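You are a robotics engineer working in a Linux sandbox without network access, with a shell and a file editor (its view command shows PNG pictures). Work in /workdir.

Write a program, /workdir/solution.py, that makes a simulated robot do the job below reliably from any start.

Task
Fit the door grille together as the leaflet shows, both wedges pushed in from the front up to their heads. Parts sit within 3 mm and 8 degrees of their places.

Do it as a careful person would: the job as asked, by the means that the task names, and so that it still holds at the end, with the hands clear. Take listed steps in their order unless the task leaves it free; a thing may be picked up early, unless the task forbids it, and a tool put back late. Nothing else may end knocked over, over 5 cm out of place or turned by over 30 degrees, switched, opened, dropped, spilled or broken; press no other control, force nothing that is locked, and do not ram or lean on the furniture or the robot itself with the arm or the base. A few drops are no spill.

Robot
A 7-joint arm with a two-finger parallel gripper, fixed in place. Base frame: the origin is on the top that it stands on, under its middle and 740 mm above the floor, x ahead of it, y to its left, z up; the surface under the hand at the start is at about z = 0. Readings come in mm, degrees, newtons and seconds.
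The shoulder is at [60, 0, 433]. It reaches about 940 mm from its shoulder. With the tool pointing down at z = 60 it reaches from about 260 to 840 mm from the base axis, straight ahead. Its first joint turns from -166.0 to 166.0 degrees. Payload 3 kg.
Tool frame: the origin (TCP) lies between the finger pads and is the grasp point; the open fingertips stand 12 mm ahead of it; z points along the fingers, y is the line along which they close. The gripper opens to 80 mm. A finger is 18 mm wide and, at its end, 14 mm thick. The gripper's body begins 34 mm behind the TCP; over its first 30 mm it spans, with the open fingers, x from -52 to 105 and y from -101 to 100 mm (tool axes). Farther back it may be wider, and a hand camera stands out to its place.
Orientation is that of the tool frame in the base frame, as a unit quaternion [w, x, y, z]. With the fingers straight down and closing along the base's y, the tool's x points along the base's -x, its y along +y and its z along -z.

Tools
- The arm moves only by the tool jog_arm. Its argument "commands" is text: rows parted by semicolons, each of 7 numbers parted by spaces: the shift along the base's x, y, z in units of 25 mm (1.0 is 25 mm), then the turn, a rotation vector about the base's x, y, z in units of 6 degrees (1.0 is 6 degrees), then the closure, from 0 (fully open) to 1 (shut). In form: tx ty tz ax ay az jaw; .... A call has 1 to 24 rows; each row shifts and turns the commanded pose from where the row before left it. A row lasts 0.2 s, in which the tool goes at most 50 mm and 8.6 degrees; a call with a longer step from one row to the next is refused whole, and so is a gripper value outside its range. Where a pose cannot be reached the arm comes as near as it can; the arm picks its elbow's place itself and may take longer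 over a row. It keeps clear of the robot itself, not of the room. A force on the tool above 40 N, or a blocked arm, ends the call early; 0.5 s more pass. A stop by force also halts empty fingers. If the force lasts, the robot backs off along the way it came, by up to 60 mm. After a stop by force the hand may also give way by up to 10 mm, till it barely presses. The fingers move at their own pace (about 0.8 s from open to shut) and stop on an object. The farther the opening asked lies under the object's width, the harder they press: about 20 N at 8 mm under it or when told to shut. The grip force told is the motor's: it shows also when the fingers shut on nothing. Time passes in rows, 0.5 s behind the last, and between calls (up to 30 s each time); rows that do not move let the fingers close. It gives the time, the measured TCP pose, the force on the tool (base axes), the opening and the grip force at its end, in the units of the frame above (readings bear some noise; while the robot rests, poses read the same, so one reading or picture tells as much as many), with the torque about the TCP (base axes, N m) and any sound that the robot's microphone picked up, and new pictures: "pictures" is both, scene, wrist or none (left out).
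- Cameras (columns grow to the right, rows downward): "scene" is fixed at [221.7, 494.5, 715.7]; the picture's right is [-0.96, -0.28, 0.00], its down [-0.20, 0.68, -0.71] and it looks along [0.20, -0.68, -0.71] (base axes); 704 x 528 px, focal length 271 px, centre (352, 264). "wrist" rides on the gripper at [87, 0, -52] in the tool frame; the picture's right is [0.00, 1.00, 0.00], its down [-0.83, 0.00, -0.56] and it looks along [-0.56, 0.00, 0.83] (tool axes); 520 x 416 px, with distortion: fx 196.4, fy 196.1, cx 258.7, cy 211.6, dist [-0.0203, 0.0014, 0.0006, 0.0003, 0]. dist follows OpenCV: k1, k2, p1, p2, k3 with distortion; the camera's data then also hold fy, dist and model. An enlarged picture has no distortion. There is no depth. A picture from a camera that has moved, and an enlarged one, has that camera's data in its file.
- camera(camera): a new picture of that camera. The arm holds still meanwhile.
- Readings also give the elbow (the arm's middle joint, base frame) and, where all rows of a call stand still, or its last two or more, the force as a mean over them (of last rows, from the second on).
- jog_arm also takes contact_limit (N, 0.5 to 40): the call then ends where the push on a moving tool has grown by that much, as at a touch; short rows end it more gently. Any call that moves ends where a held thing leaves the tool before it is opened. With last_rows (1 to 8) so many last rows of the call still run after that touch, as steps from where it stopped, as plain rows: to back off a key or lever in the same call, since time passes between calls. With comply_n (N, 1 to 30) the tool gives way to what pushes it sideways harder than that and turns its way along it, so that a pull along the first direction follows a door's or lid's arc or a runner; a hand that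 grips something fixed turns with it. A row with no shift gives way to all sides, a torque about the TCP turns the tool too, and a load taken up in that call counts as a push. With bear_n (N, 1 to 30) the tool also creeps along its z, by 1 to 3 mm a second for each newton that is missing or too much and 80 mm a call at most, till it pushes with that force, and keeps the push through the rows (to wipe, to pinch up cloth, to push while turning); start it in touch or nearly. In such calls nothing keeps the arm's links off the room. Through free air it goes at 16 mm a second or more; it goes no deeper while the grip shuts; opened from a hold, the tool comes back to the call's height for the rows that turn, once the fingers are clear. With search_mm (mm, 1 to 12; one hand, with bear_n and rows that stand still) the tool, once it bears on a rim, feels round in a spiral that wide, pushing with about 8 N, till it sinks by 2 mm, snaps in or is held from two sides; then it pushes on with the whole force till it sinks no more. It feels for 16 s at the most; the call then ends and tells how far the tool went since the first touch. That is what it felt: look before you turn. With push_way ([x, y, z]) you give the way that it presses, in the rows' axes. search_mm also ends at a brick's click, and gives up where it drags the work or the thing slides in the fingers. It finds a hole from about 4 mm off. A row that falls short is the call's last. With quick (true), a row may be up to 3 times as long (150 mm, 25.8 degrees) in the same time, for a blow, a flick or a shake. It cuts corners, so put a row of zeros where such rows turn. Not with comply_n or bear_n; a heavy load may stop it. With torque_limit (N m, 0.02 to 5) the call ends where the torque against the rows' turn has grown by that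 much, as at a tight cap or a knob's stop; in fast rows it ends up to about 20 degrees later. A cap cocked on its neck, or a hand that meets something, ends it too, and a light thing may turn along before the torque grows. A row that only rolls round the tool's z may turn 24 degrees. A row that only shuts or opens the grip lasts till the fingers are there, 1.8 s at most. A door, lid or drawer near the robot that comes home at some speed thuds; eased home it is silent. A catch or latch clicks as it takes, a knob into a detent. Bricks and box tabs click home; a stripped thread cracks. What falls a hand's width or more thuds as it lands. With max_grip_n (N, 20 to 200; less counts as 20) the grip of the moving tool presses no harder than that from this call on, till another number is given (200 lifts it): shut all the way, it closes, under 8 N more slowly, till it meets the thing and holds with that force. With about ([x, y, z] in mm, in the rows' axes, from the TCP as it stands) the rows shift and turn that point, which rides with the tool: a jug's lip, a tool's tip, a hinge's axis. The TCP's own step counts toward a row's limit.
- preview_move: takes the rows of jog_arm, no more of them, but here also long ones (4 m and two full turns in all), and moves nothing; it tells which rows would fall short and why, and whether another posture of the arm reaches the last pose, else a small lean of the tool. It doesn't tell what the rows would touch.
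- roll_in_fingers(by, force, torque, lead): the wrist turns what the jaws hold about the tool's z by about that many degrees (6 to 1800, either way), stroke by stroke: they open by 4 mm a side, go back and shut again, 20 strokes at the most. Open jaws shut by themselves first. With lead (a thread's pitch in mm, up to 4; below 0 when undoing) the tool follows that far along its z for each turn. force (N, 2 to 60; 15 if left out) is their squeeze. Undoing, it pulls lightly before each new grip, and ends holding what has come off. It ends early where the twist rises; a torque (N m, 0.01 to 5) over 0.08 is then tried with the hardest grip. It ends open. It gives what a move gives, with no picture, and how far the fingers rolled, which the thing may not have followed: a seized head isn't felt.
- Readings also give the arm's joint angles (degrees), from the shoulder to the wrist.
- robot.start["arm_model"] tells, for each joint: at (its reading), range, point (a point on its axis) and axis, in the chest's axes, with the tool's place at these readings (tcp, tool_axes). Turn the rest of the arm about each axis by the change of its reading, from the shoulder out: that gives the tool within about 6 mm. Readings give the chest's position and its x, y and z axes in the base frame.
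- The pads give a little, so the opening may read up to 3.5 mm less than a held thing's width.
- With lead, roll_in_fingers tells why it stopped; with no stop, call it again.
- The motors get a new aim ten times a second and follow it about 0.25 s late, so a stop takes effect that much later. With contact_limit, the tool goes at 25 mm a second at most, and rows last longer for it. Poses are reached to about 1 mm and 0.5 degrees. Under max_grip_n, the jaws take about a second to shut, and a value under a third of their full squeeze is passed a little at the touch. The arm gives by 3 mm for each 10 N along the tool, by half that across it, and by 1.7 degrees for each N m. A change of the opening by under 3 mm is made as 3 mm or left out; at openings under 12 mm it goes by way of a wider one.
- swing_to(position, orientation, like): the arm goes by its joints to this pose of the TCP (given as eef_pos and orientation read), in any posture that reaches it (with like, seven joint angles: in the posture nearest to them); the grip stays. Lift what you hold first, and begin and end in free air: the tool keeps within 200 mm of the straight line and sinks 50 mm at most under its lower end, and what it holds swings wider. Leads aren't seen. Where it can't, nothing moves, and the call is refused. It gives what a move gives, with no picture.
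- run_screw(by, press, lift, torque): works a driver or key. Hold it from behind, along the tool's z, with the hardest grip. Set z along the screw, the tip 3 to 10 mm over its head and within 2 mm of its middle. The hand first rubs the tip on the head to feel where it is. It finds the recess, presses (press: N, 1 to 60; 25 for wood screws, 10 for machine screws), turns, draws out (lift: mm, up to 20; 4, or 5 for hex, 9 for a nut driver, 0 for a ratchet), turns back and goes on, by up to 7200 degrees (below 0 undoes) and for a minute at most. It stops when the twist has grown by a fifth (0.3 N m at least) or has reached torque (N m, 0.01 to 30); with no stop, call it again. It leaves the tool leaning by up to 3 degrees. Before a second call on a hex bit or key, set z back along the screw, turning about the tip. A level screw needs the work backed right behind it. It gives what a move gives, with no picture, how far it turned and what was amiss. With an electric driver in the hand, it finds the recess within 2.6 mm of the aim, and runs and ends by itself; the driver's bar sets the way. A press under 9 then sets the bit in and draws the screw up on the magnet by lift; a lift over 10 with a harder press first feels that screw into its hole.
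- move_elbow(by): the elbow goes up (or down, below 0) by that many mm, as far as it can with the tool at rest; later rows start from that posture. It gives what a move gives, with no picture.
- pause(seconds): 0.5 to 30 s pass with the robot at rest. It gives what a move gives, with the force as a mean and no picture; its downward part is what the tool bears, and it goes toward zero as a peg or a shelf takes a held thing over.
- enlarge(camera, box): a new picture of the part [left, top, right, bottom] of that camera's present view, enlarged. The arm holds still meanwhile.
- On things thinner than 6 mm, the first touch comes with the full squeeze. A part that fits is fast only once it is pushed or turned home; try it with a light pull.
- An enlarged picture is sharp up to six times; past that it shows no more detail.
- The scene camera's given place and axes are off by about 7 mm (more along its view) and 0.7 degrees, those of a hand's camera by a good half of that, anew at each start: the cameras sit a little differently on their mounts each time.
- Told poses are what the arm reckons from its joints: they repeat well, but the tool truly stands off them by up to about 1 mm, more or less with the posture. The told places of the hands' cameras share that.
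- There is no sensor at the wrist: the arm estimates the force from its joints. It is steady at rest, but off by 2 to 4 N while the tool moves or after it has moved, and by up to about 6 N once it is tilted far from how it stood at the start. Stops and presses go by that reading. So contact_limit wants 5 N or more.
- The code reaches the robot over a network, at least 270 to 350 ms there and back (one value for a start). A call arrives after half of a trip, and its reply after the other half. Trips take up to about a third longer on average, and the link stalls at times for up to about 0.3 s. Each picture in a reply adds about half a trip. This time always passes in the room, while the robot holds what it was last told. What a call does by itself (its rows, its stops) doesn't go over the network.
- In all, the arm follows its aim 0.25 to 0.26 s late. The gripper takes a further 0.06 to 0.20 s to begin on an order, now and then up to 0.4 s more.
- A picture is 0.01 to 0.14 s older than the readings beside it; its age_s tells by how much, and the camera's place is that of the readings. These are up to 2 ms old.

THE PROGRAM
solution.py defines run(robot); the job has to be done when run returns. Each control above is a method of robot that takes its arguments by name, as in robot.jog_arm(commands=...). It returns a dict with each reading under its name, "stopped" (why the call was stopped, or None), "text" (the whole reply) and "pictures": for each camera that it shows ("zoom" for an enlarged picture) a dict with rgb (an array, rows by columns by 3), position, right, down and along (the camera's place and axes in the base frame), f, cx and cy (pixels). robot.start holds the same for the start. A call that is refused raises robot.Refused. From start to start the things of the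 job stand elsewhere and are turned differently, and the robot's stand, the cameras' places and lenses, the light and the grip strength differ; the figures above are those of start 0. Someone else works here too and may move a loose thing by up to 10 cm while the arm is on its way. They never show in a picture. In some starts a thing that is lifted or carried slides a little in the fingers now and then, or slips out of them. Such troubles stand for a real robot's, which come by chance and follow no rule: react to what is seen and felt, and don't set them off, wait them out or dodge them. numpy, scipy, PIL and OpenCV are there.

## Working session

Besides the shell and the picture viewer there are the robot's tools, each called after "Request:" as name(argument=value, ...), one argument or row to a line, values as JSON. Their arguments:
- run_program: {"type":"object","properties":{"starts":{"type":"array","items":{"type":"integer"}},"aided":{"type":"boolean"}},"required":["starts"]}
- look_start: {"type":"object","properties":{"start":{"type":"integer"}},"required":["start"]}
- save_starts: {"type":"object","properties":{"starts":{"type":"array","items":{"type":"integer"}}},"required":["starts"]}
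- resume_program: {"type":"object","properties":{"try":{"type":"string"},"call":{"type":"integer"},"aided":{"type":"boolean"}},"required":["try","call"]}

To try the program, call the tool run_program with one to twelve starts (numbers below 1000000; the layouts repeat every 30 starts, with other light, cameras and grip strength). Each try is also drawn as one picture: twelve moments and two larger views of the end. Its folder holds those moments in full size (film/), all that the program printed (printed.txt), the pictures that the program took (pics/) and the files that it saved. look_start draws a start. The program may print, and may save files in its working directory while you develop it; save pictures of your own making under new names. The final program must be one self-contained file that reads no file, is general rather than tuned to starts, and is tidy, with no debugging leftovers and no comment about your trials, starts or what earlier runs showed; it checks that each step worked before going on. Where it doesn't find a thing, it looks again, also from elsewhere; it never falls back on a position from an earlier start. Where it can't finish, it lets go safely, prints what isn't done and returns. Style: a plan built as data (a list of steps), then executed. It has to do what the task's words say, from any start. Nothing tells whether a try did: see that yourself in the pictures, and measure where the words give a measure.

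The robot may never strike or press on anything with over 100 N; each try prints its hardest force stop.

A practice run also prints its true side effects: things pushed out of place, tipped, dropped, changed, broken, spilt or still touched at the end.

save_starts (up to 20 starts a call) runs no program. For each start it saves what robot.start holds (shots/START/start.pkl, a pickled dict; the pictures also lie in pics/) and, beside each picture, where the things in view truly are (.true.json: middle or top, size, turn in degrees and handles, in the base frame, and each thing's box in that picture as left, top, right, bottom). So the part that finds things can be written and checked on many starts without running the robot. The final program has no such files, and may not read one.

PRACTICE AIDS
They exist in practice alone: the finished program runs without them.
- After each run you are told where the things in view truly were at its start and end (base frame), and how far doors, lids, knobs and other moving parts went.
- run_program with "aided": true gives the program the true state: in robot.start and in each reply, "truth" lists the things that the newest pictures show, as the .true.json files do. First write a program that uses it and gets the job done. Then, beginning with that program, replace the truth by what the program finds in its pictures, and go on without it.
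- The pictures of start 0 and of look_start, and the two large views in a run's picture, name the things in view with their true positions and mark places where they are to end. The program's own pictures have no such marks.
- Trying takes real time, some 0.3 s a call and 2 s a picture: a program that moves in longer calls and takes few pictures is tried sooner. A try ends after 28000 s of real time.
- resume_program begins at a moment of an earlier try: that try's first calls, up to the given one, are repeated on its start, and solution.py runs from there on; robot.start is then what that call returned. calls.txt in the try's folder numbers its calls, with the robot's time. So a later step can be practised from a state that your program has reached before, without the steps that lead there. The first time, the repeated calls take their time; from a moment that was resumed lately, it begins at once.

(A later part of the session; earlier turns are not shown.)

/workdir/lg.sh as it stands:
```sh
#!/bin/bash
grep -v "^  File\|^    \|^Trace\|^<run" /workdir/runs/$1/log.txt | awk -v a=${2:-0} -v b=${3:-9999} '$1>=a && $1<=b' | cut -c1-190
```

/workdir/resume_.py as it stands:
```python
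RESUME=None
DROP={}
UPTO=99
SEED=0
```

Request:
run_program(
  starts=[44,45,46,38,35,42],
  aided=true,
)

```text
start 44: the program ran to its end; ended at 2840 s after 796 calls; force stops 0; side effects: none; picture: runs/040_start44/film.png
truly, at the start (base frame, mm): twisted picket middle [640.0, 513.0, 95.0], turned -135.0 degrees; ball finial middle [372.0, 219.0, 21.0], turned -3.0 degrees; beaded picket middle [562.0, 435.0, 95.0], turned -135.0 degrees; bud finial middle [334.0, 135.0, 22.0], turned -62.0 degrees; twisted picket middle [601.0, 474.0, 95.0], turned -135.0 degrees; ball finial middle [210.0, 102.0, 21.0], turned 85.0 degrees; copper ring middle [509.0, 608.0, 29.0], turned -135.0 degrees; copper ring middle [552.0, 566.0, 29.0], turned -135.0 degrees; copper ring middle [453.0, 551.0, 29.0], turned -135.0 degrees; copper ring middle [495.0, 509.0, 29.0], turned -135.0 degrees; slotted rail middle [294.0, 341.0, 16.0], turned -131.0 degrees; cap rail middle [257.0, 408.0, 16.0], turned -135.0 degrees; brass wedge middle [119.0, 278.0, 10.0], turned -171.0 degrees; brass wedge middle [167.0, 146.0, 10.0], turned -98.0 degrees
truly, at the end (base frame, mm): twisted picket middle [406.0, 329.0, 99.0], turned -134.0 degrees; beaded picket middle [371.0, 294.0, 99.0], turned -135.0 degrees; bud finial middle [334.0, 135.0, 22.0], turned -62.0 degrees; twisted picket middle [336.0, 258.0, 99.0], turned -128.0 degrees; ball finial middle [210.0, 102.0, 21.0], turned 85.0 degrees; copper ring middle [354.0, 275.0, 137.0], turned -135.0 degrees; copper ring middle [552.0, 566.0, 29.0], turned -135.0 degrees; copper ring middle [425.0, 347.0, 137.0], turned -135.0 degrees; copper ring middle [389.0, 311.0, 137.0], turned -135.0 degrees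; slotted rail middle [371.0, 293.0, 118.0], turned -135.0 degrees; cap rail middle [257.0, 408.0, 16.0], turned -135.0 degrees; brass wedge middle [119.0, 278.0, 10.0], turned -171.0 degrees; brass wedge middle [167.0, 146.0, 10.0], turned -98.0 degrees; leaflet middle [580.0, 67.0, 133.0], turned -134.0 degrees
796 2840s EXC SystemError('cpu')
0 setbacks 7 fitted; t 2839.7 cpu 1502 MB 422

start 45: the program ran to its end; ended at 1037 s after 502 calls; force stops 0; side effects: none; picture: runs/040_start45/film.png
truly, at the start (base frame, mm): twisted picket middle [815.0, 10.0, 95.0], turned 180.0 degrees; ball finial middle [232.0, -86.0, 21.0], turned -44.0 degrees; beaded picket middle [705.0, 10.0, 95.0], turned -180.0 degrees; bud finial middle [489.0, -74.0, 22.0], turned -44.0 degrees; twisted picket middle [760.0, 10.0, 95.0], turned 180.0 degrees; ball finial middle [379.0, -61.0, 21.0], turned -36.0 degrees; copper ring middle [790.0, 170.0, 29.0], turned 180.0 degrees; copper ring middle [790.0, 110.0, 29.0], turned 180.0 degrees; copper ring middle [710.0, 170.0, 29.0], turned 180.0 degrees; copper ring middle [710.0, 110.0, 29.0], turned 180.0 degrees; slotted rail middle [399.0, 126.0, 15.0], turned -176.0 degrees; cap rail middle [470.0, 207.0, 16.0], turned 180.0 degrees; brass wedge middle [237.0, 252.0, 10.0], turned 143.0 degrees; brass wedge middle [218.0, 159.0, 10.0], turned 162.0 degrees; leaflet middle [579.0, -205.0, 133.0], turned -178.0 degrees
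truly, at the end (base frame, mm): twisted picket middle [420.0, 45.0, 99.0], turned -176.0 degrees; ball finial middle [521.0, 43.0, 190.0], turned -29.0 degrees; beaded picket middle [470.0, 45.0, 99.0], turned -180.0 degrees; bud finial middle [470.0, 45.0, 191.0], turned 1.0 degrees; twisted picket middle [520.0, 45.0, 99.0], turned -179.0 degrees; ball finial middle [419.0, 44.0, 190.0], turned -22.0 degrees; copper ring middle [395.0, 45.0, 137.0], turned -180.0 degrees; copper ring middle [444.0, 45.0, 137.0], turned 180.0 degrees; copper ring middle [545.0, 45.0, 137.0], turned 180.0 degrees; copper ring middle [494.0, 45.0, 137.0], turned 180.0 degrees; slotted rail middle [470.0, 45.0, 118.0], turned -180.0 degrees; cap rail middle [470.0, 45.0, 165.0], turned 180.0 degrees; brass wedge middle [572.0, 44.0, 179.0], turned -180.0 degrees; brass wedge middle [368.0, 44.0, 179.0], turned 180.0 degrees; leaflet middle [579.0, -205.0, 133.0], turned -178.0 degrees
4 setbacks 14 fitted; t 1036.6 cpu 201 MB 286

start 46: the program ran to its end; ended at 1072 s after 549 calls; force stops 0; side effects: none; picture: runs/040_start46/film.png
truly, at the start (base frame, mm): twisted picket middle [442.0, -710.0, 95.0], turned 135.0 degrees; ball finial middle [315.0, -212.0, 21.0], turned -65.0 degrees; beaded picket middle [364.0, -633.0, 95.0], turned 135.0 degrees; bud finial middle [103.0, -420.0, 22.0], turned 10.0 degrees; twisted picket middle [403.0, -672.0, 95.0], turned 135.0 degrees; ball finial middle [212.0, -129.0, 21.0], turned 31.0 degrees; copper ring middle [538.0, -580.0, 29.0], turned 135.0 degrees; copper ring middle [495.0, -622.0, 29.0], turned 135.0 degrees; copper ring middle [481.0, -523.0, 29.0], turned 135.0 degrees; copper ring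 middle [439.0, -566.0, 29.0], turned 135.0 degrees; slotted rail middle [234.0, -353.0, 10.0], turned 141.0 degrees; cap rail middle [334.0, -330.0, 16.0], turned 137.0 degrees; brass wedge middle [39.0, -223.0, 10.0], turned 107.0 degrees; brass wedge middle [148.0, -216.0, 10.0], turned 105.0 degrees; leaflet middle [-15.0, -565.0, 133.0], turned 151.0 degrees
truly, at the end (base frame, mm): twisted picket middle [188.0, -407.0, 99.0], turned 135.0 degrees; ball finial middle [259.0, -477.0, 190.0], turned -65.0 degrees; beaded picket middle [223.0, -442.0, 99.0], turned 136.0 degrees; bud finial middle [223.0, -442.0, 191.0], turned 151.0 degrees; twisted picket middle [258.0, -477.0, 99.0], turned 134.0 degrees; ball finial middle [188.0, -409.0, 190.0], turned 16.0 degrees; copper ring middle [170.0, -389.0, 137.0], turned 135.0 degrees; copper ring middle [206.0, -425.0, 137.0], turned 135.0 degrees; copper ring middle [276.0, -496.0, 137.0], turned 135.0 degrees; copper ring middle [241.0, -460.0, 137.0], turned 136.0 degrees; slotted rail middle [223.0, -442.0, 118.0], turned -45.0 degrees; cap rail middle [223.0, -443.0, 165.0], turned 135.0 degrees; brass wedge middle [295.0, -515.0, 179.0], turned 135.0 degrees; brass wedge middle [151.0, -371.0, 179.0], turned 135.0 degrees; leaflet middle [-15.0, -565.0, 133.0], turned 151.0 degrees
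6 setbacks 14 fitted; t 1071.1 cpu 193 MB 342

start 38: the program ran to its end; ended at 856 s after 443 calls; force stops 0; side effects: none; picture: runs/040_start38/film.png
truly, at the start (base frame, mm): twisted picket middle [711.0, 442.0, 95.0], turned -135.0 degrees; ball finial middle [248.0, 360.0, 21.0], turned 134.0 degrees; beaded picket middle [633.0, 364.0, 95.0], turned -135.0 degrees; bud finial middle [438.0, 286.0, 22.0], turned 90.0 degrees; twisted picket middle [672.0, 403.0, 95.0], turned -135.0 degrees; ball finial middle [161.0, 267.0, 21.0], turned 139.0 degrees; copper ring middle [580.0, 537.0, 29.0], turned -135.0 degrees; copper ring middle [622.0, 495.0, 29.0], turned -135.0 degrees; copper ring middle [523.0, 481.0, 29.0], turned -135.0 degrees; copper ring middle [566.0, 438.0, 29.0], turned -135.0 degrees; slotted rail middle [372.0, 294.0, 16.0], turned -135.0 degrees; cap rail middle [327.0, 337.0, 16.0], turned -135.0 degrees; brass wedge middle [236.0, 106.0, 10.0], turned -140.0 degrees; brass wedge middle [271.0, 152.0, 10.0], turned -119.0 degrees
truly, at the end (base frame, mm): twisted picket middle [407.0, 187.0, 99.0], turned -135.0 degrees; ball finial middle [478.0, 259.0, 190.0], turned 134.0 degrees; beaded picket middle [442.0, 223.0, 99.0], turned -134.0 degrees; bud finial middle [443.0, 223.0, 191.0], turned 90.0 degrees; twisted picket middle [477.0, 258.0, 99.0], turned -135.0 degrees; ball finial middle [409.0, 188.0, 190.0], turned 122.0 degrees; copper ring middle [390.0, 170.0, 137.0], turned -135.0 degrees; copper ring middle [495.0, 275.0, 137.0], turned -135.0 degrees; copper ring middle [460.0, 241.0, 137.0], turned -134.0 degrees; copper ring middle [424.0, 205.0, 137.0], turned -135.0 degrees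; slotted rail middle [442.0, 223.0, 118.0], turned -135.0 degrees; cap rail middle [443.0, 223.0, 165.0], turned -135.0 degrees; brass wedge middle [370.0, 150.0, 179.0], turned -135.0 degrees; brass wedge middle [515.0, 295.0, 179.0], turned -135.0 degrees; leaflet middle [506.0, -6.0, 133.0], turned -125.0 degrees
1 setbacks 14 fitted; t 855.1 cpu 111 MB 317

start 35: the program ran to its end; ended at 1212 s after 578 calls; force stops 3, the hardest at 40 N; side effects: none; picture: runs/040_start35/film.png
truly, at the start (base frame, mm): twisted picket middle [442.0, -711.0, 95.0], turned 135.0 degrees; ball finial middle [150.0, -516.0, 21.0], turned -57.0 degrees; beaded picket middle [364.0, -633.0, 95.0], turned 135.0 degrees; bud finial middle [52.0, -292.0, 22.0], turned 74.0 degrees; twisted picket middle [403.0, -672.0, 95.0], turned 135.0 degrees; ball finial middle [192.0, -117.0, 21.0], turned -92.0 degrees; copper ring middle [537.0, -580.0, 29.0], turned 135.0 degrees; copper ring middle [495.0, -622.0, 29.0], turned 135.0 degrees; copper ring middle [481.0, -523.0, 29.0], turned 135.0 degrees; copper ring middle [438.0, -566.0, 29.0], turned 135.0 degrees; slotted rail middle [303.0, -387.0, 16.0], turned 139.0 degrees; cap rail middle [337.0, -327.0, 16.0], turned 135.0 degrees; brass wedge middle [161.0, -191.0, 10.0], turned 109.0 degrees; brass wedge middle [172.0, -77.0, 10.0], turned 144.0 degrees
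truly, at the end (base frame, mm): twisted picket middle [187.0, -407.0, 99.0], turned 136.0 degrees; ball finial middle [187.0, -407.0, 190.0], turned -57.0 degrees; beaded picket middle [223.0, -442.0, 99.0], turned 136.0 degrees; bud finial middle [223.0, -443.0, 191.0], turned 74.0 degrees; twisted picket middle [258.0, -478.0, 99.0], turned 136.0 degrees; ball finial middle [258.0, -478.0, 190.0], turned -91.0 degrees; copper ring middle [205.0, -425.0, 137.0], turned 135.0 degrees; copper ring middle [276.0, -496.0, 137.0], turned 135.0 degrees; copper ring middle [241.0, -460.0, 137.0], turned 135.0 degrees; copper ring middle [170.0, -389.0, 137.0], turned 135.0 degrees; slotted rail middle [223.0, -442.0, 118.0], turned -45.0 degrees; cap rail middle [223.0, -443.0, 165.0], turned -45.0 degrees; brass wedge middle [294.0, -514.0, 179.0], turned 135.0 degrees; brass wedge middle [150.0, -370.0, 179.0], turned 135.0 degrees; leaflet middle [21.0, -646.0, 133.0], turned 133.0 degrees
4 setbacks 14 fitted; t 1211.3 cpu 250 MB 342

start 42: the program ran to its end; ended at 841 s after 442 calls; force stops 0; side effects: none; picture: runs/040_start42/film.png
truly, at the start (base frame, mm): twisted picket middle [765.0, -40.0, 95.0], turned 180.0 degrees; ball finial middle [276.0, -82.0, 21.0], turned -29.0 degrees; beaded picket middle [655.0, -40.0, 95.0], turned -180.0 degrees; bud finial middle [390.0, -53.0, 22.0], turned -164.0 degrees; twisted picket middle [710.0, -40.0, 95.0], turned 180.0 degrees; ball finial middle [253.0, 111.0, 21.0], turned 162.0 degrees; copper ring middle [740.0, 120.0, 29.0], turned 180.0 degrees; copper ring middle [740.0, 60.0, 29.0], turned 180.0 degrees; copper ring middle [660.0, 120.0, 29.0], turned 180.0 degrees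; copper ring middle [660.0, 60.0, 29.0], turned 180.0 degrees; slotted rail middle [419.0, 79.0, 16.0], turned -179.0 degrees; cap rail middle [420.0, 157.0, 16.0], turned 180.0 degrees; brass wedge middle [209.0, 178.0, 10.0], turned 177.0 degrees; brass wedge middle [252.0, 173.0, 10.0], turned -141.0 degrees
truly, at the end (base frame, mm): twisted picket middle [470.0, -5.0, 99.0], turned -179.0 degrees; ball finial middle [369.0, -5.0, 190.0], turned 0.0 degrees; beaded picket middle [420.0, -5.0, 99.0], turned 179.0 degrees; bud finial middle [420.0, -5.0, 191.0], turned -104.0 degrees; twisted picket middle [370.0, -5.0, 99.0], turned -180.0 degrees; ball finial middle [470.0, -6.0, 190.0], turned 162.0 degrees; copper ring middle [445.0, -5.0, 137.0], turned 180.0 degrees; copper ring middle [495.0, -5.0, 137.0], turned -180.0 degrees; copper ring middle [345.0, -5.0, 137.0], turned -180.0 degrees; copper ring middle [395.0, -5.0, 137.0], turned -180.0 degrees; slotted rail middle [420.0, -5.0, 118.0], turned -180.0 degrees; cap rail middle [421.0, -5.0, 165.0], turned -180.0 degrees; brass wedge middle [318.0, -6.0, 179.0], turned -180.0 degrees; brass wedge middle [522.0, -6.0, 179.0], turned -180.0 degrees; leaflet middle [305.0, -265.0, 133.0], turned -167.0 degrees
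1 setbacks 14 fitted; t 840.0 cpu 149 MB 316
```

```bash
cd /workdir; ./lg.sh 040_start44 | grep -e examine -e STEP -e TAKE -e '!!' -e find -e sort | cut -c1-170 | head -70; for s in 45 46 35; do echo == $s; grep -e '!!' -e 'REFUSED' -e 'went over' -e '40 N' runs/040_start$s/log.txt | cut -c1-150; done
```

```text
39 103s  examine copper ring 0.59 [-240 -65 29] TRUE [-0.3 0.2 -0.3] tilt 0/0
45 127s  examine ball finial 0.54 [52 53 21] TRUE [0.3 0.2 -0.2] tilt 0/0
45 127s sort before beaded [-235 35 95] twiste [-345 35 95] twiste [-290 35 95]
52 140s sort after twiste [-290 35 95] twiste [-345 35 95] beaded [-235 35 95]
52 140s STEP left twisted picket cpu 63
123 431s  examine ball finial 0.51 [250 22 21] TRUE [-0.1 0.5 -0.1] tilt 0/0
123 431s TAKE slotted rail [294 341 16] cost 6.5 tilt 0  to [231 473]
145 472s STEP left twisted picket cpu 264
149 483s  find ['brass ']
149 483s  find ['brass ']
153 493s  find ['brass ']
153 493s  find ['brass ']
168 540s  find ['brass ']
168 540s  find ['brass ']
183 610s  find ['brass ']
183 610s  find ['brass ']
187 649s  find ['brass ']
187 649s  find ['brass ']
209 716s  find ['brass ']
209 716s  find ['brass ']
209 716s TAKE twisted picket [640 512 95] cost 0.8 tilt 0 
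235 790s STEP right twisted picket cpu 426
239 802s  find ['brass ']
239 802s  find ['brass ']
243 815s  find ['brass ']
243 815s  find ['brass ']
258 863s  find ['brass ']
258 863s  find ['brass ']
273 935s  find ['brass ']
273 935s  find ['brass ']
277 978s  find ['brass ']
277 978s  find ['brass ']
299 1046s  find ['brass ']
299 1046s  find ['brass ']
299 1046s TAKE twisted picket [601 473 95] cost 0.8 tilt 0 
325 1119s STEP beaded picket cpu 597
329 1131s  find ['brass ']
329 1131s  find ['brass ']
333 1145s  find ['brass ']
333 1145s  find ['brass ']
348 1195s  find ['brass ']
348 1195s  find ['brass ']
363 1265s  find ['brass ']
363 1265s  find ['brass ']
367 1306s  find ['brass ']
367 1306s  find ['brass ']
389 1378s  find ['brass ']
389 1378s  find ['brass ']
389 1378s TAKE beaded picket [562 435 95] cost 0.9 tilt 0 
415 1452s STEP slotted rail cpu 771
419 1458s  find ['brass ']
419 1458s  find ['brass ']
423 1471s  find ['brass ']
423 1471s  find ['brass ']
438 1520s  find ['brass ']
438 1520s  find ['brass ']
453 1593s  find ['brass ']
453 1593s  find ['brass ']
457 1636s  find ['brass ']
457 1636s  find ['brass ']
479 1700s  find ['brass ']
479 1700s  find ['brass ']
479 1700s TAKE slotted rail [232 474 4.0] cost 3.0 tilt 0 
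514 1790s STEP first ring cpu 941
518 1796s  find ['brass ']
518 1796s  find ['brass ']
522 1810s  find ['brass ']
522 1810s  find ['brass ']
537 1858s  find ['brass ']
537 1858s  find ['brass ']
== 45
103 236s !! right twisted picket: it has left the fingers
150 378s !! right twisted picket: the right twisted picket is not in its seat
330 722s !! cap rail: it has left the fingers
502 1037s !! The grille is together.
== 46
73 175s !! left twisted picket: it did not stay where it was set down
336 642s !! left wedge: it has left the fingers
353 681s !! left wedge: it is no longer where it was
499 944s !! bud finial: it is no longer where it was
513 993s !! bud finial: it has left the fingers
549 1071s !! The grille is together.
== 35
274 522s !! cap rail: it has left the fingers
398 888s !! cap rail: it did not stay where it was set down
435 957s !! left wedge: it has left the fingers
578 1211s !! The grille is together.
```

```bash
cd /workdir && ls && wc -l src/*.py && cat build.sh mk.sh && cat exp5.py
```

```text
__pycache__
a.pkl
a.txt
b.pkl
b.txt
b0.txt
b1.txt
bench0.pkl
bench1.pkl
build.sh
cal0.pkl
cal1.pkl
cal1.py
cal2.py
col.pkl
col.py
colrows.pkl
colrows2.pkl
colstat.py
d1.py
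d10.py
d11.py
d12.py
d13.py
d14.py
d15.py
d16.py
d17.py
d18.py
d19.py
d2.py
d20.py
d21.py
d22.py
d23.py
d24.py
d25.py
d26.py
d27.py
d28.py
d29.py
d3.py
d30.py
d31.py
d32.py
d33.py
d34.py
d35.py
d36.py
d37.py
d38.py
d39.py
d4.py
d40.py
d41.py
d42.py
d43.py
d44.py
d45.py
d46.py
d47.py
d48.py
d49.py
d5.py
d50.py
d51.py
d52.py
d53.py
d54.py
d55.py
d56.py
d6.py
d60.py
d61.py
d62.py
d63.py
d64.py
d65.py
d66.py
d67.py
d68.py
d69.py
d7.py
d70.py
d71.py
d72.py
d73.py
d74.py
d75.py
d76.py
d77.py
d78.py
d79.py
d8.py
d80.py
d81.py
d82.py
d83.py
d84.py
d9.py
dev.py
dims.py
e1.py
e2.py
e3.py
e4.py
e5.py
e6.py
e7.py
e8.py
e9.py
ed.py
ev.sh
exp1.py
exp2.py
exp3.py
exp4.py
exp5.py
exp6.py
exp7.py
exp_lean.py
f0.txt
f1.txt
feas0.pkl
feas1.pkl
feas2.pkl
feas3.pkl
gt.pkl
lg.sh
lib0.py
mk.sh
mont.py
nr1.pkl
ortho.py
ov.py
p1.py
p2.py
pics
prof
resume_.py
runs
shots
solution.py
src
src_bak10
src_bak11
src_bak12
src_bak13
src_bak6
src_bak7
src_bak8
src_bak9
start0
sv.py
tile.py
tr.py
tw.pkl
   178 src/a_geom.py
   107 src/b_shapes.py
   263 src/c_vision.py
   153 src/d_kin.py
   135 src/e_arm.py
   211 src/f_find.py
   206 src/g_kinds.py
   484 src/h_bench.py
   279 src/i_choose.py
   365 src/j_job.py
  2381 total
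#!/bin/bash
cd /workdir; cat src/*.py "$@" > solution.py; python -m py_compile solution.py && wc -l solution.py
#!/bin/bash
# mk.sh [state.pkl] : dev build, optionally resuming from a saved state
cd /workdir
python - "$@" <<'PY'
import sys,pickle
if len(sys.argv)>1:
    d=open(sys.argv[1],'rb').read(); W=pickle.loads(d); print('resume at call',W['n'])
    import zlib,base64; s=f"import zlib,base64\nRESUME=zlib.decompress(base64.b64decode({base64.b64encode(zlib.compress(d))!r}))\n"
else: s='RESUME=None\n'
import os; open('resume_.py','w').write(s+'DROP='+os.environ.get('DROP','{}')+'\nUPTO='+os.environ.get('UPTO','99')+'\nSEED='+os.environ.get('SEED','0')+'\n')
PY
./build.sh exp5.py resume_.py


# ---- dev wrapper ----
import pickle,time,os,traceback,resource
np.set_printoptions(precision=1,suppress=True,linewidth=200)
LOG=[]; SHOTS=[]; TRUTH=[]; print0=print
def print(*a): note('!!',*a)
def flat(t):
    if isinstance(t,dict): return [t] if 'name' in t else [x for v in t.values() for x in flat(v)]
    return [x for v in t for x in flat(v)] if isinstance(t,(list,tuple)) else []
class Counting:
    def __init__(s,r,n=0): s.r=r; s.start=r.start; s.Refused=r.Refused; s.n=n; s.t=0; s.last=None
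    def __getattr__(s,k):
        def call(**kw):
            s.n+=1
            try: rep=getattr(s.r,k)(**kw)
            except s.Refused as e: note('REFUSED',k,str(e)[:150]); raise
            s.t=rep.get('time_s',s.t); s.last=rep
            if rep.get('truth'): TRUTH[:]=flat(rep['truth'])
            if rep.get('stopped'): note('  stop:',str(rep['stopped'])[11:60],np.array(rep['ft_force']))
            if k=='preview_move' and 'fall short' in rep['text']: note('  preview:',rep['text'][:160])
            return rep
        return call
def note(*a): LOG.append(f'{R.n} {R.t:.0f}s '+' '.join('['+' '.join(('%.1f'%v).replace('-0.0','0').replace('0.0','0') if abs(v)<10 else '%.0f'%v for v in x)+']' if isinstance(x,np.ndarray) else str(x) for x in a)); open('log.txt','a').write(LOG[-1]+'\n')
def draw(view,things,tag):
    im=np.clip(255*(view.rgb[:,:,::-1]/255.*1.2)**0.8,0,255).astype('u1').copy()
    for t,col in zip(things,((0,255,0),(255,0,255),(0,255,255))):
        P,D,r=view.contour(t,[o for o in things if o is not t],4)
        for p in view.project(apply(t.pose,P))[0]: im[int(round(p[1])),int(round(p[0]))]=col
    cv2.putText(im,tag,(5,18),0,0.55,(0,255,255),1); cv2.imwrite(f'o{R.n:03d}_{len(SHOTS):03d}.jpg',im); SHOTS.append(1)
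SHAPES={k.name:k.shape for k in (*KINDS.values(),GRILLE_FRAME,LEAFLET_STAND,*HOLDERS)}; SHAPES['stand']=STAND
def save(J,name):
    b,a=J.bench,J.arm
    pickle.dump(dict(start=J.start0,n=R.n,things=[(t.name,t.pose,t.slack,t.pivot) for t in b.things],loose=[b.things.index(t) for t in b.loose],
        fitted={PLAN.index(s):b.things.index(t) for s,t in J.fitted.items()},base=b.base,planes=b.planes,bare=b.bare,votes=b.votes,mount=a.mount.pose,colour=a.mount.table_colour,
        cam=a.camera_readings,aim=a.aim,pose=a.pose,joints=a.joints,opening=a.opening,width=a.width,barred=J.barred,hunches=[(t.name,t.pose,t.slack,t.pivot) for t in b.hunches],truth=list(TRUTH)),open(name,'wb'))
def restore(J,W):
    b,a=J.bench,J.arm; b.things=[Thing(n,SHAPES[n],p,s,v) for n,p,s,v in W['things']]; b.loose=[b.things[i] for i in W['loose']]
    J.fitted={PLAN[k]:b.things[i] for k,i in W['fitted'].items()}; b.base,b.planes,b.bare=W['base'],W['planes'],W['bare']; b.votes=W['votes']; b.hunches=[Thing(n,SHAPES[n],p,s,v) for n,p,s,v in W.get('hunches',())]
    a.mount.pose,a.mount.table_colour,a.camera_readings,a.aim,a.pose,a.joints,a.opening,a.width,J.barred=(W[k] for k in 'mount colour cam aim pose joints opening width barred'.split())
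def instrument(J):
    b,a=J.bench,J.arm; V=[]; globals()['Bench']=lambda arm:(b.__init__(arm),b)[1]
    def wrap(o,name,f):
        g=getattr(o,name); setattr(o,name,lambda *x,**k:f(g,*x,**k))
    def view(g,*x):
        v=g(*x); V.append(v); del V[:-2]; VIEWS.append((R.n,a.pose,a.width,a.joints)); return v
    def confirm(g,part):
        p=part.pose; V.clear(); LAST[0]=None; ex=b.examine; b.examine=lambda q:None
        try: r=g(part)
        finally: b.examine=ex
        note(' confirm',part.name,r,'%.2f'%LAST[1],twist(inv(p)@LAST[0].pose),*tru(LAST[0]))
        for v in V: draw(v,[LAST[0]],'confirm')
        if not r: b.examine(part)
        return r
    def feel(g,base,in_base):
        p=base.pose; ln=a.line
        def line(*x,**k):
            r=ln(*x,**k); note('  touch',twist(inv(p@in_base)@J.carried.pose),'F',a.force); return r
        a.line=line
        try: g(base,in_base)
        finally: a.line=ln
        note(' feel',twist(inv(p)@base.pose))
    wrap(J,'feel_for_middle',feel)
    def take(g,m):
        note('TAKE',m.part.name,m.part.middle.round(),'cost %.1f tilt %.0f'%(m.cost,angle((m.part.pose@m.grip.pose)[:3,2],-Z)),'makeshift'*bool(m.grip.landing),*(('to',m.goal[:2,3]) if m.laid else ())); g(m); note(' width',a.width)
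    def drag(g,m):
        L=inv(b.base); tool=L@m.part.pose@m.grip.pose
        note('DRAG',m.part.name,apply(L,m.part.middle),'to',apply(L,m.laid.middle),'tool',tool[:3,3],tool[:3,2],'cost %.0f'%m.cost); g(m)
    def wipe(g,way,f):
        p=a.pose; g(way,f); note(' wiped',(inv(b.base)@p)[:3,3],(inv(b.base)@a.pose)[:3,3],'F',a.force)
    wrap(J,'drag',drag); wrap(a,'wipe',wipe)
    def tru(p):
        c=[t for t in TRUTH if t['name']==p.name]
        if not c: return ()
        t=min(c,key=lambda t:np.linalg.norm(t['centre']-p.middle)); return ('TRUE',t['centre']-p.middle,'tilt %d/%d'%(t['tilt'],angle(p.pose[:3,2],Z)))
    def settle_(t,*x,**k):
        r=settle0(t,*x,**k); LAST[:]=[t,r]; return r
    settle0=settle; LAST=[None,0]; globals()['settle']=settle_
    def sight(g,base=None):
        V.clear(); n=0; h=b.held; before=h.pose; LAST[0]=None
        try: return g(base)
        finally:
            part=replace(h,pose=a.pose@h.pose); G=b.named(base.name)[0].pose if base else None
            free=twist(inv(a.pose@before@h.pivot)@LAST[0].pose@h.pivot)[[0,2,4]] if LAST[0] else '-'
            note(' sight %.2f'%(verdict(part,V[n:],b.things) or 0),'free %.2f'%LAST[1],free,'hand',twist(inv(h.pivot)@J.move.grip.settled@h.pose@h.pivot)[[0,1,2,4]],*(('base',twist(inv(G)@base.pose)[[0,1,5]]) if base else ()),*tru(part))
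            for v in V[n:]: draw(v,[part]+([base] if base else []),'sight')
    def press(g,step,base,in_base):
        try: g(step,base,in_base)
        finally:
            if b.held: note(' pressed',twist(inv(base.pose@in_base)@J.carried.pose),'F',a.force)
    def look_over(g,step,views):
        r=g(step,views); p=J.fitted[step]; note(' look_over',step.what[:14],r and twist(inv(p.pose)@r.pose)[:3],'%.2f'%(verdict(p,views,b.without(p)) or 0),*tru(p))
        for v in views: draw(v,[p],'over')
        return r
    wrap(J,'press_home',press); wrap(J,'look_over',look_over)
    def complete(g,step):
        if not b.held or a.width<6: save(J,f'state{R.n:03d}.pkl')
        if time.process_time()>1500: raise SystemError('cpu')
        if len(J.fitted)>=UPTO: raise SystemError('enough')
        note('STEP',step.what,'cpu',round(time.process_time())); return g(step)
    def find(g,wanted,*x,**k):
        if time.process_time()>1500: raise SystemError('cpu')
        r=g(wanted,*x,**k)
        if wanted and J.move: note(' find',[w.name[:6] for w in wanted],*[x for t in r for x in (t.name[:6],apply(inv(b.base),t.middle),*tru(t))])
        return r
    def examine(g,part):
        n=len(b.phantoms); g(part); p=part if len(b.phantoms)>n else b.things[-1]
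        note(' examine',part.name,'PHANTOM' if p is part else '%.2f'%(verdict(p,V,b.without(p)) or 0),apply(inv(b.base),p.middle),*tru(p))
        for v in V: draw(v,[p],'examine')
    rng=np.random.default_rng(int(abs(a.pose[:3,3].sum())*10)+R.n+SEED); dropped=Counter()
    FUSE=[None]
    def grasp(g,part):
        g(part); FUSE[0]=None
        if rng.random()<DROP.get(part.name,DROP.get('all',0))*0.3**dropped[len(J.fitted)]: FUSE[0]=int(rng.integers(4,34))+4*('picket' in part.name)
    def lose(go_on):
        FUSE[0]=None; dropped[len(J.fitted)]+=1; note('INJECT',b.held.name,apply(inv(b.base),a.pose[:3,3])); a.opening=a.width+14
        with suppress(Slip): go_on()
        a.aim=a.pose; a.jaws(0); raise Slip()
    def jog(g,steps,**o):
        if FUSE[0] is None or not b.held or a.opening>0: return g(steps,**o)
        k=FUSE[0]; FUSE[0]-=len(steps)
        if k>=len(steps): return g(steps,**o)
        FUSE[0]=None
        if k and not g(steps[:k],**o): return False
        lose(lambda:g((list(steps[k:k+2])+[np.zeros(6)]*2)[:3]))
    def swing(g,last):
        if FUSE[0] is None or not b.held or a.opening>0: return g(last)
        k=FUSE[0]/14; FUSE[0]-=14
        if k>=1: return g(last)
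        FUSE[0]=None; first=a.joints; k=min(max(k,0.03),0.95); g(first+k*(last-first))
        nxt=a.chain.forward(first+min(1,k+20/np.abs(last-first).max())*(last-first))[0]
        lose(lambda:a.line(nxt,pace=30))
    def disarm(g,*x): FUSE[0]=None; return g(*x)
    wrap(J,'grasp',grasp); wrap(a,'jog',jog); wrap(J,'let_go',disarm); wrap(J,'feel_for_middle',disarm)
    def sort_out(g,wanted):
        L=inv(b.base); show=lambda:[x for t in b.loose if 'picket' in t.name for x in (t.name[:6],apply(L,t.middle))]
        note('sort before',*show()); V.clear(); g(wanted)
        note('sort after',*show()); P=[t for t in b.loose if 'picket' in t.name]
        for v in V: draw(v,P,'sort')
        for t in P: note(' scores',*['%.2f'%settle(Thing('',s,t.pose,t.slack,t.pivot),V,b.without(t),3) for s in (TWISTED,BEADED)])
    wrap(b,'sort_out',sort_out)
    wrap(b,'examine',examine); wrap(a,'swing',swing)
    wrap(a,'view',view); wrap(b,'confirm',confirm); wrap(J,'take',take); wrap(J,'sight',sight); wrap(J,'advance',complete); wrap(b,'find',find)
def run(robot):
    global R,VIEWS; VIEWS=[]
    W=pickle.loads(RESUME) if RESUME else None
    R=Counting(robot,W['n'] if W else 0)
    if W: R.start=W['start']
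    J=Job(R); J.start0={k:v for k,v in R.start.items() if k!='truth'}
    if W: restore(J,W); J.explore=lambda *a:None
    instrument(J)
    try: J.run()
    except Exception as e: note('EXC',repr(e)); print0(LOG[-1]); open('log.txt','a').write(traceback.format_exc())
    save(J,'state_end.pkl'); pickle.dump(VIEWS,open('views.pkl','wb'))
    print0(sum('!!' in l for l in LOG),'setbacks',len(J.fitted),'fitted; t',R.t,'cpu',round(time.process_time()),'MB',resource.getrusage(0).ru_maxrss//1024)
```

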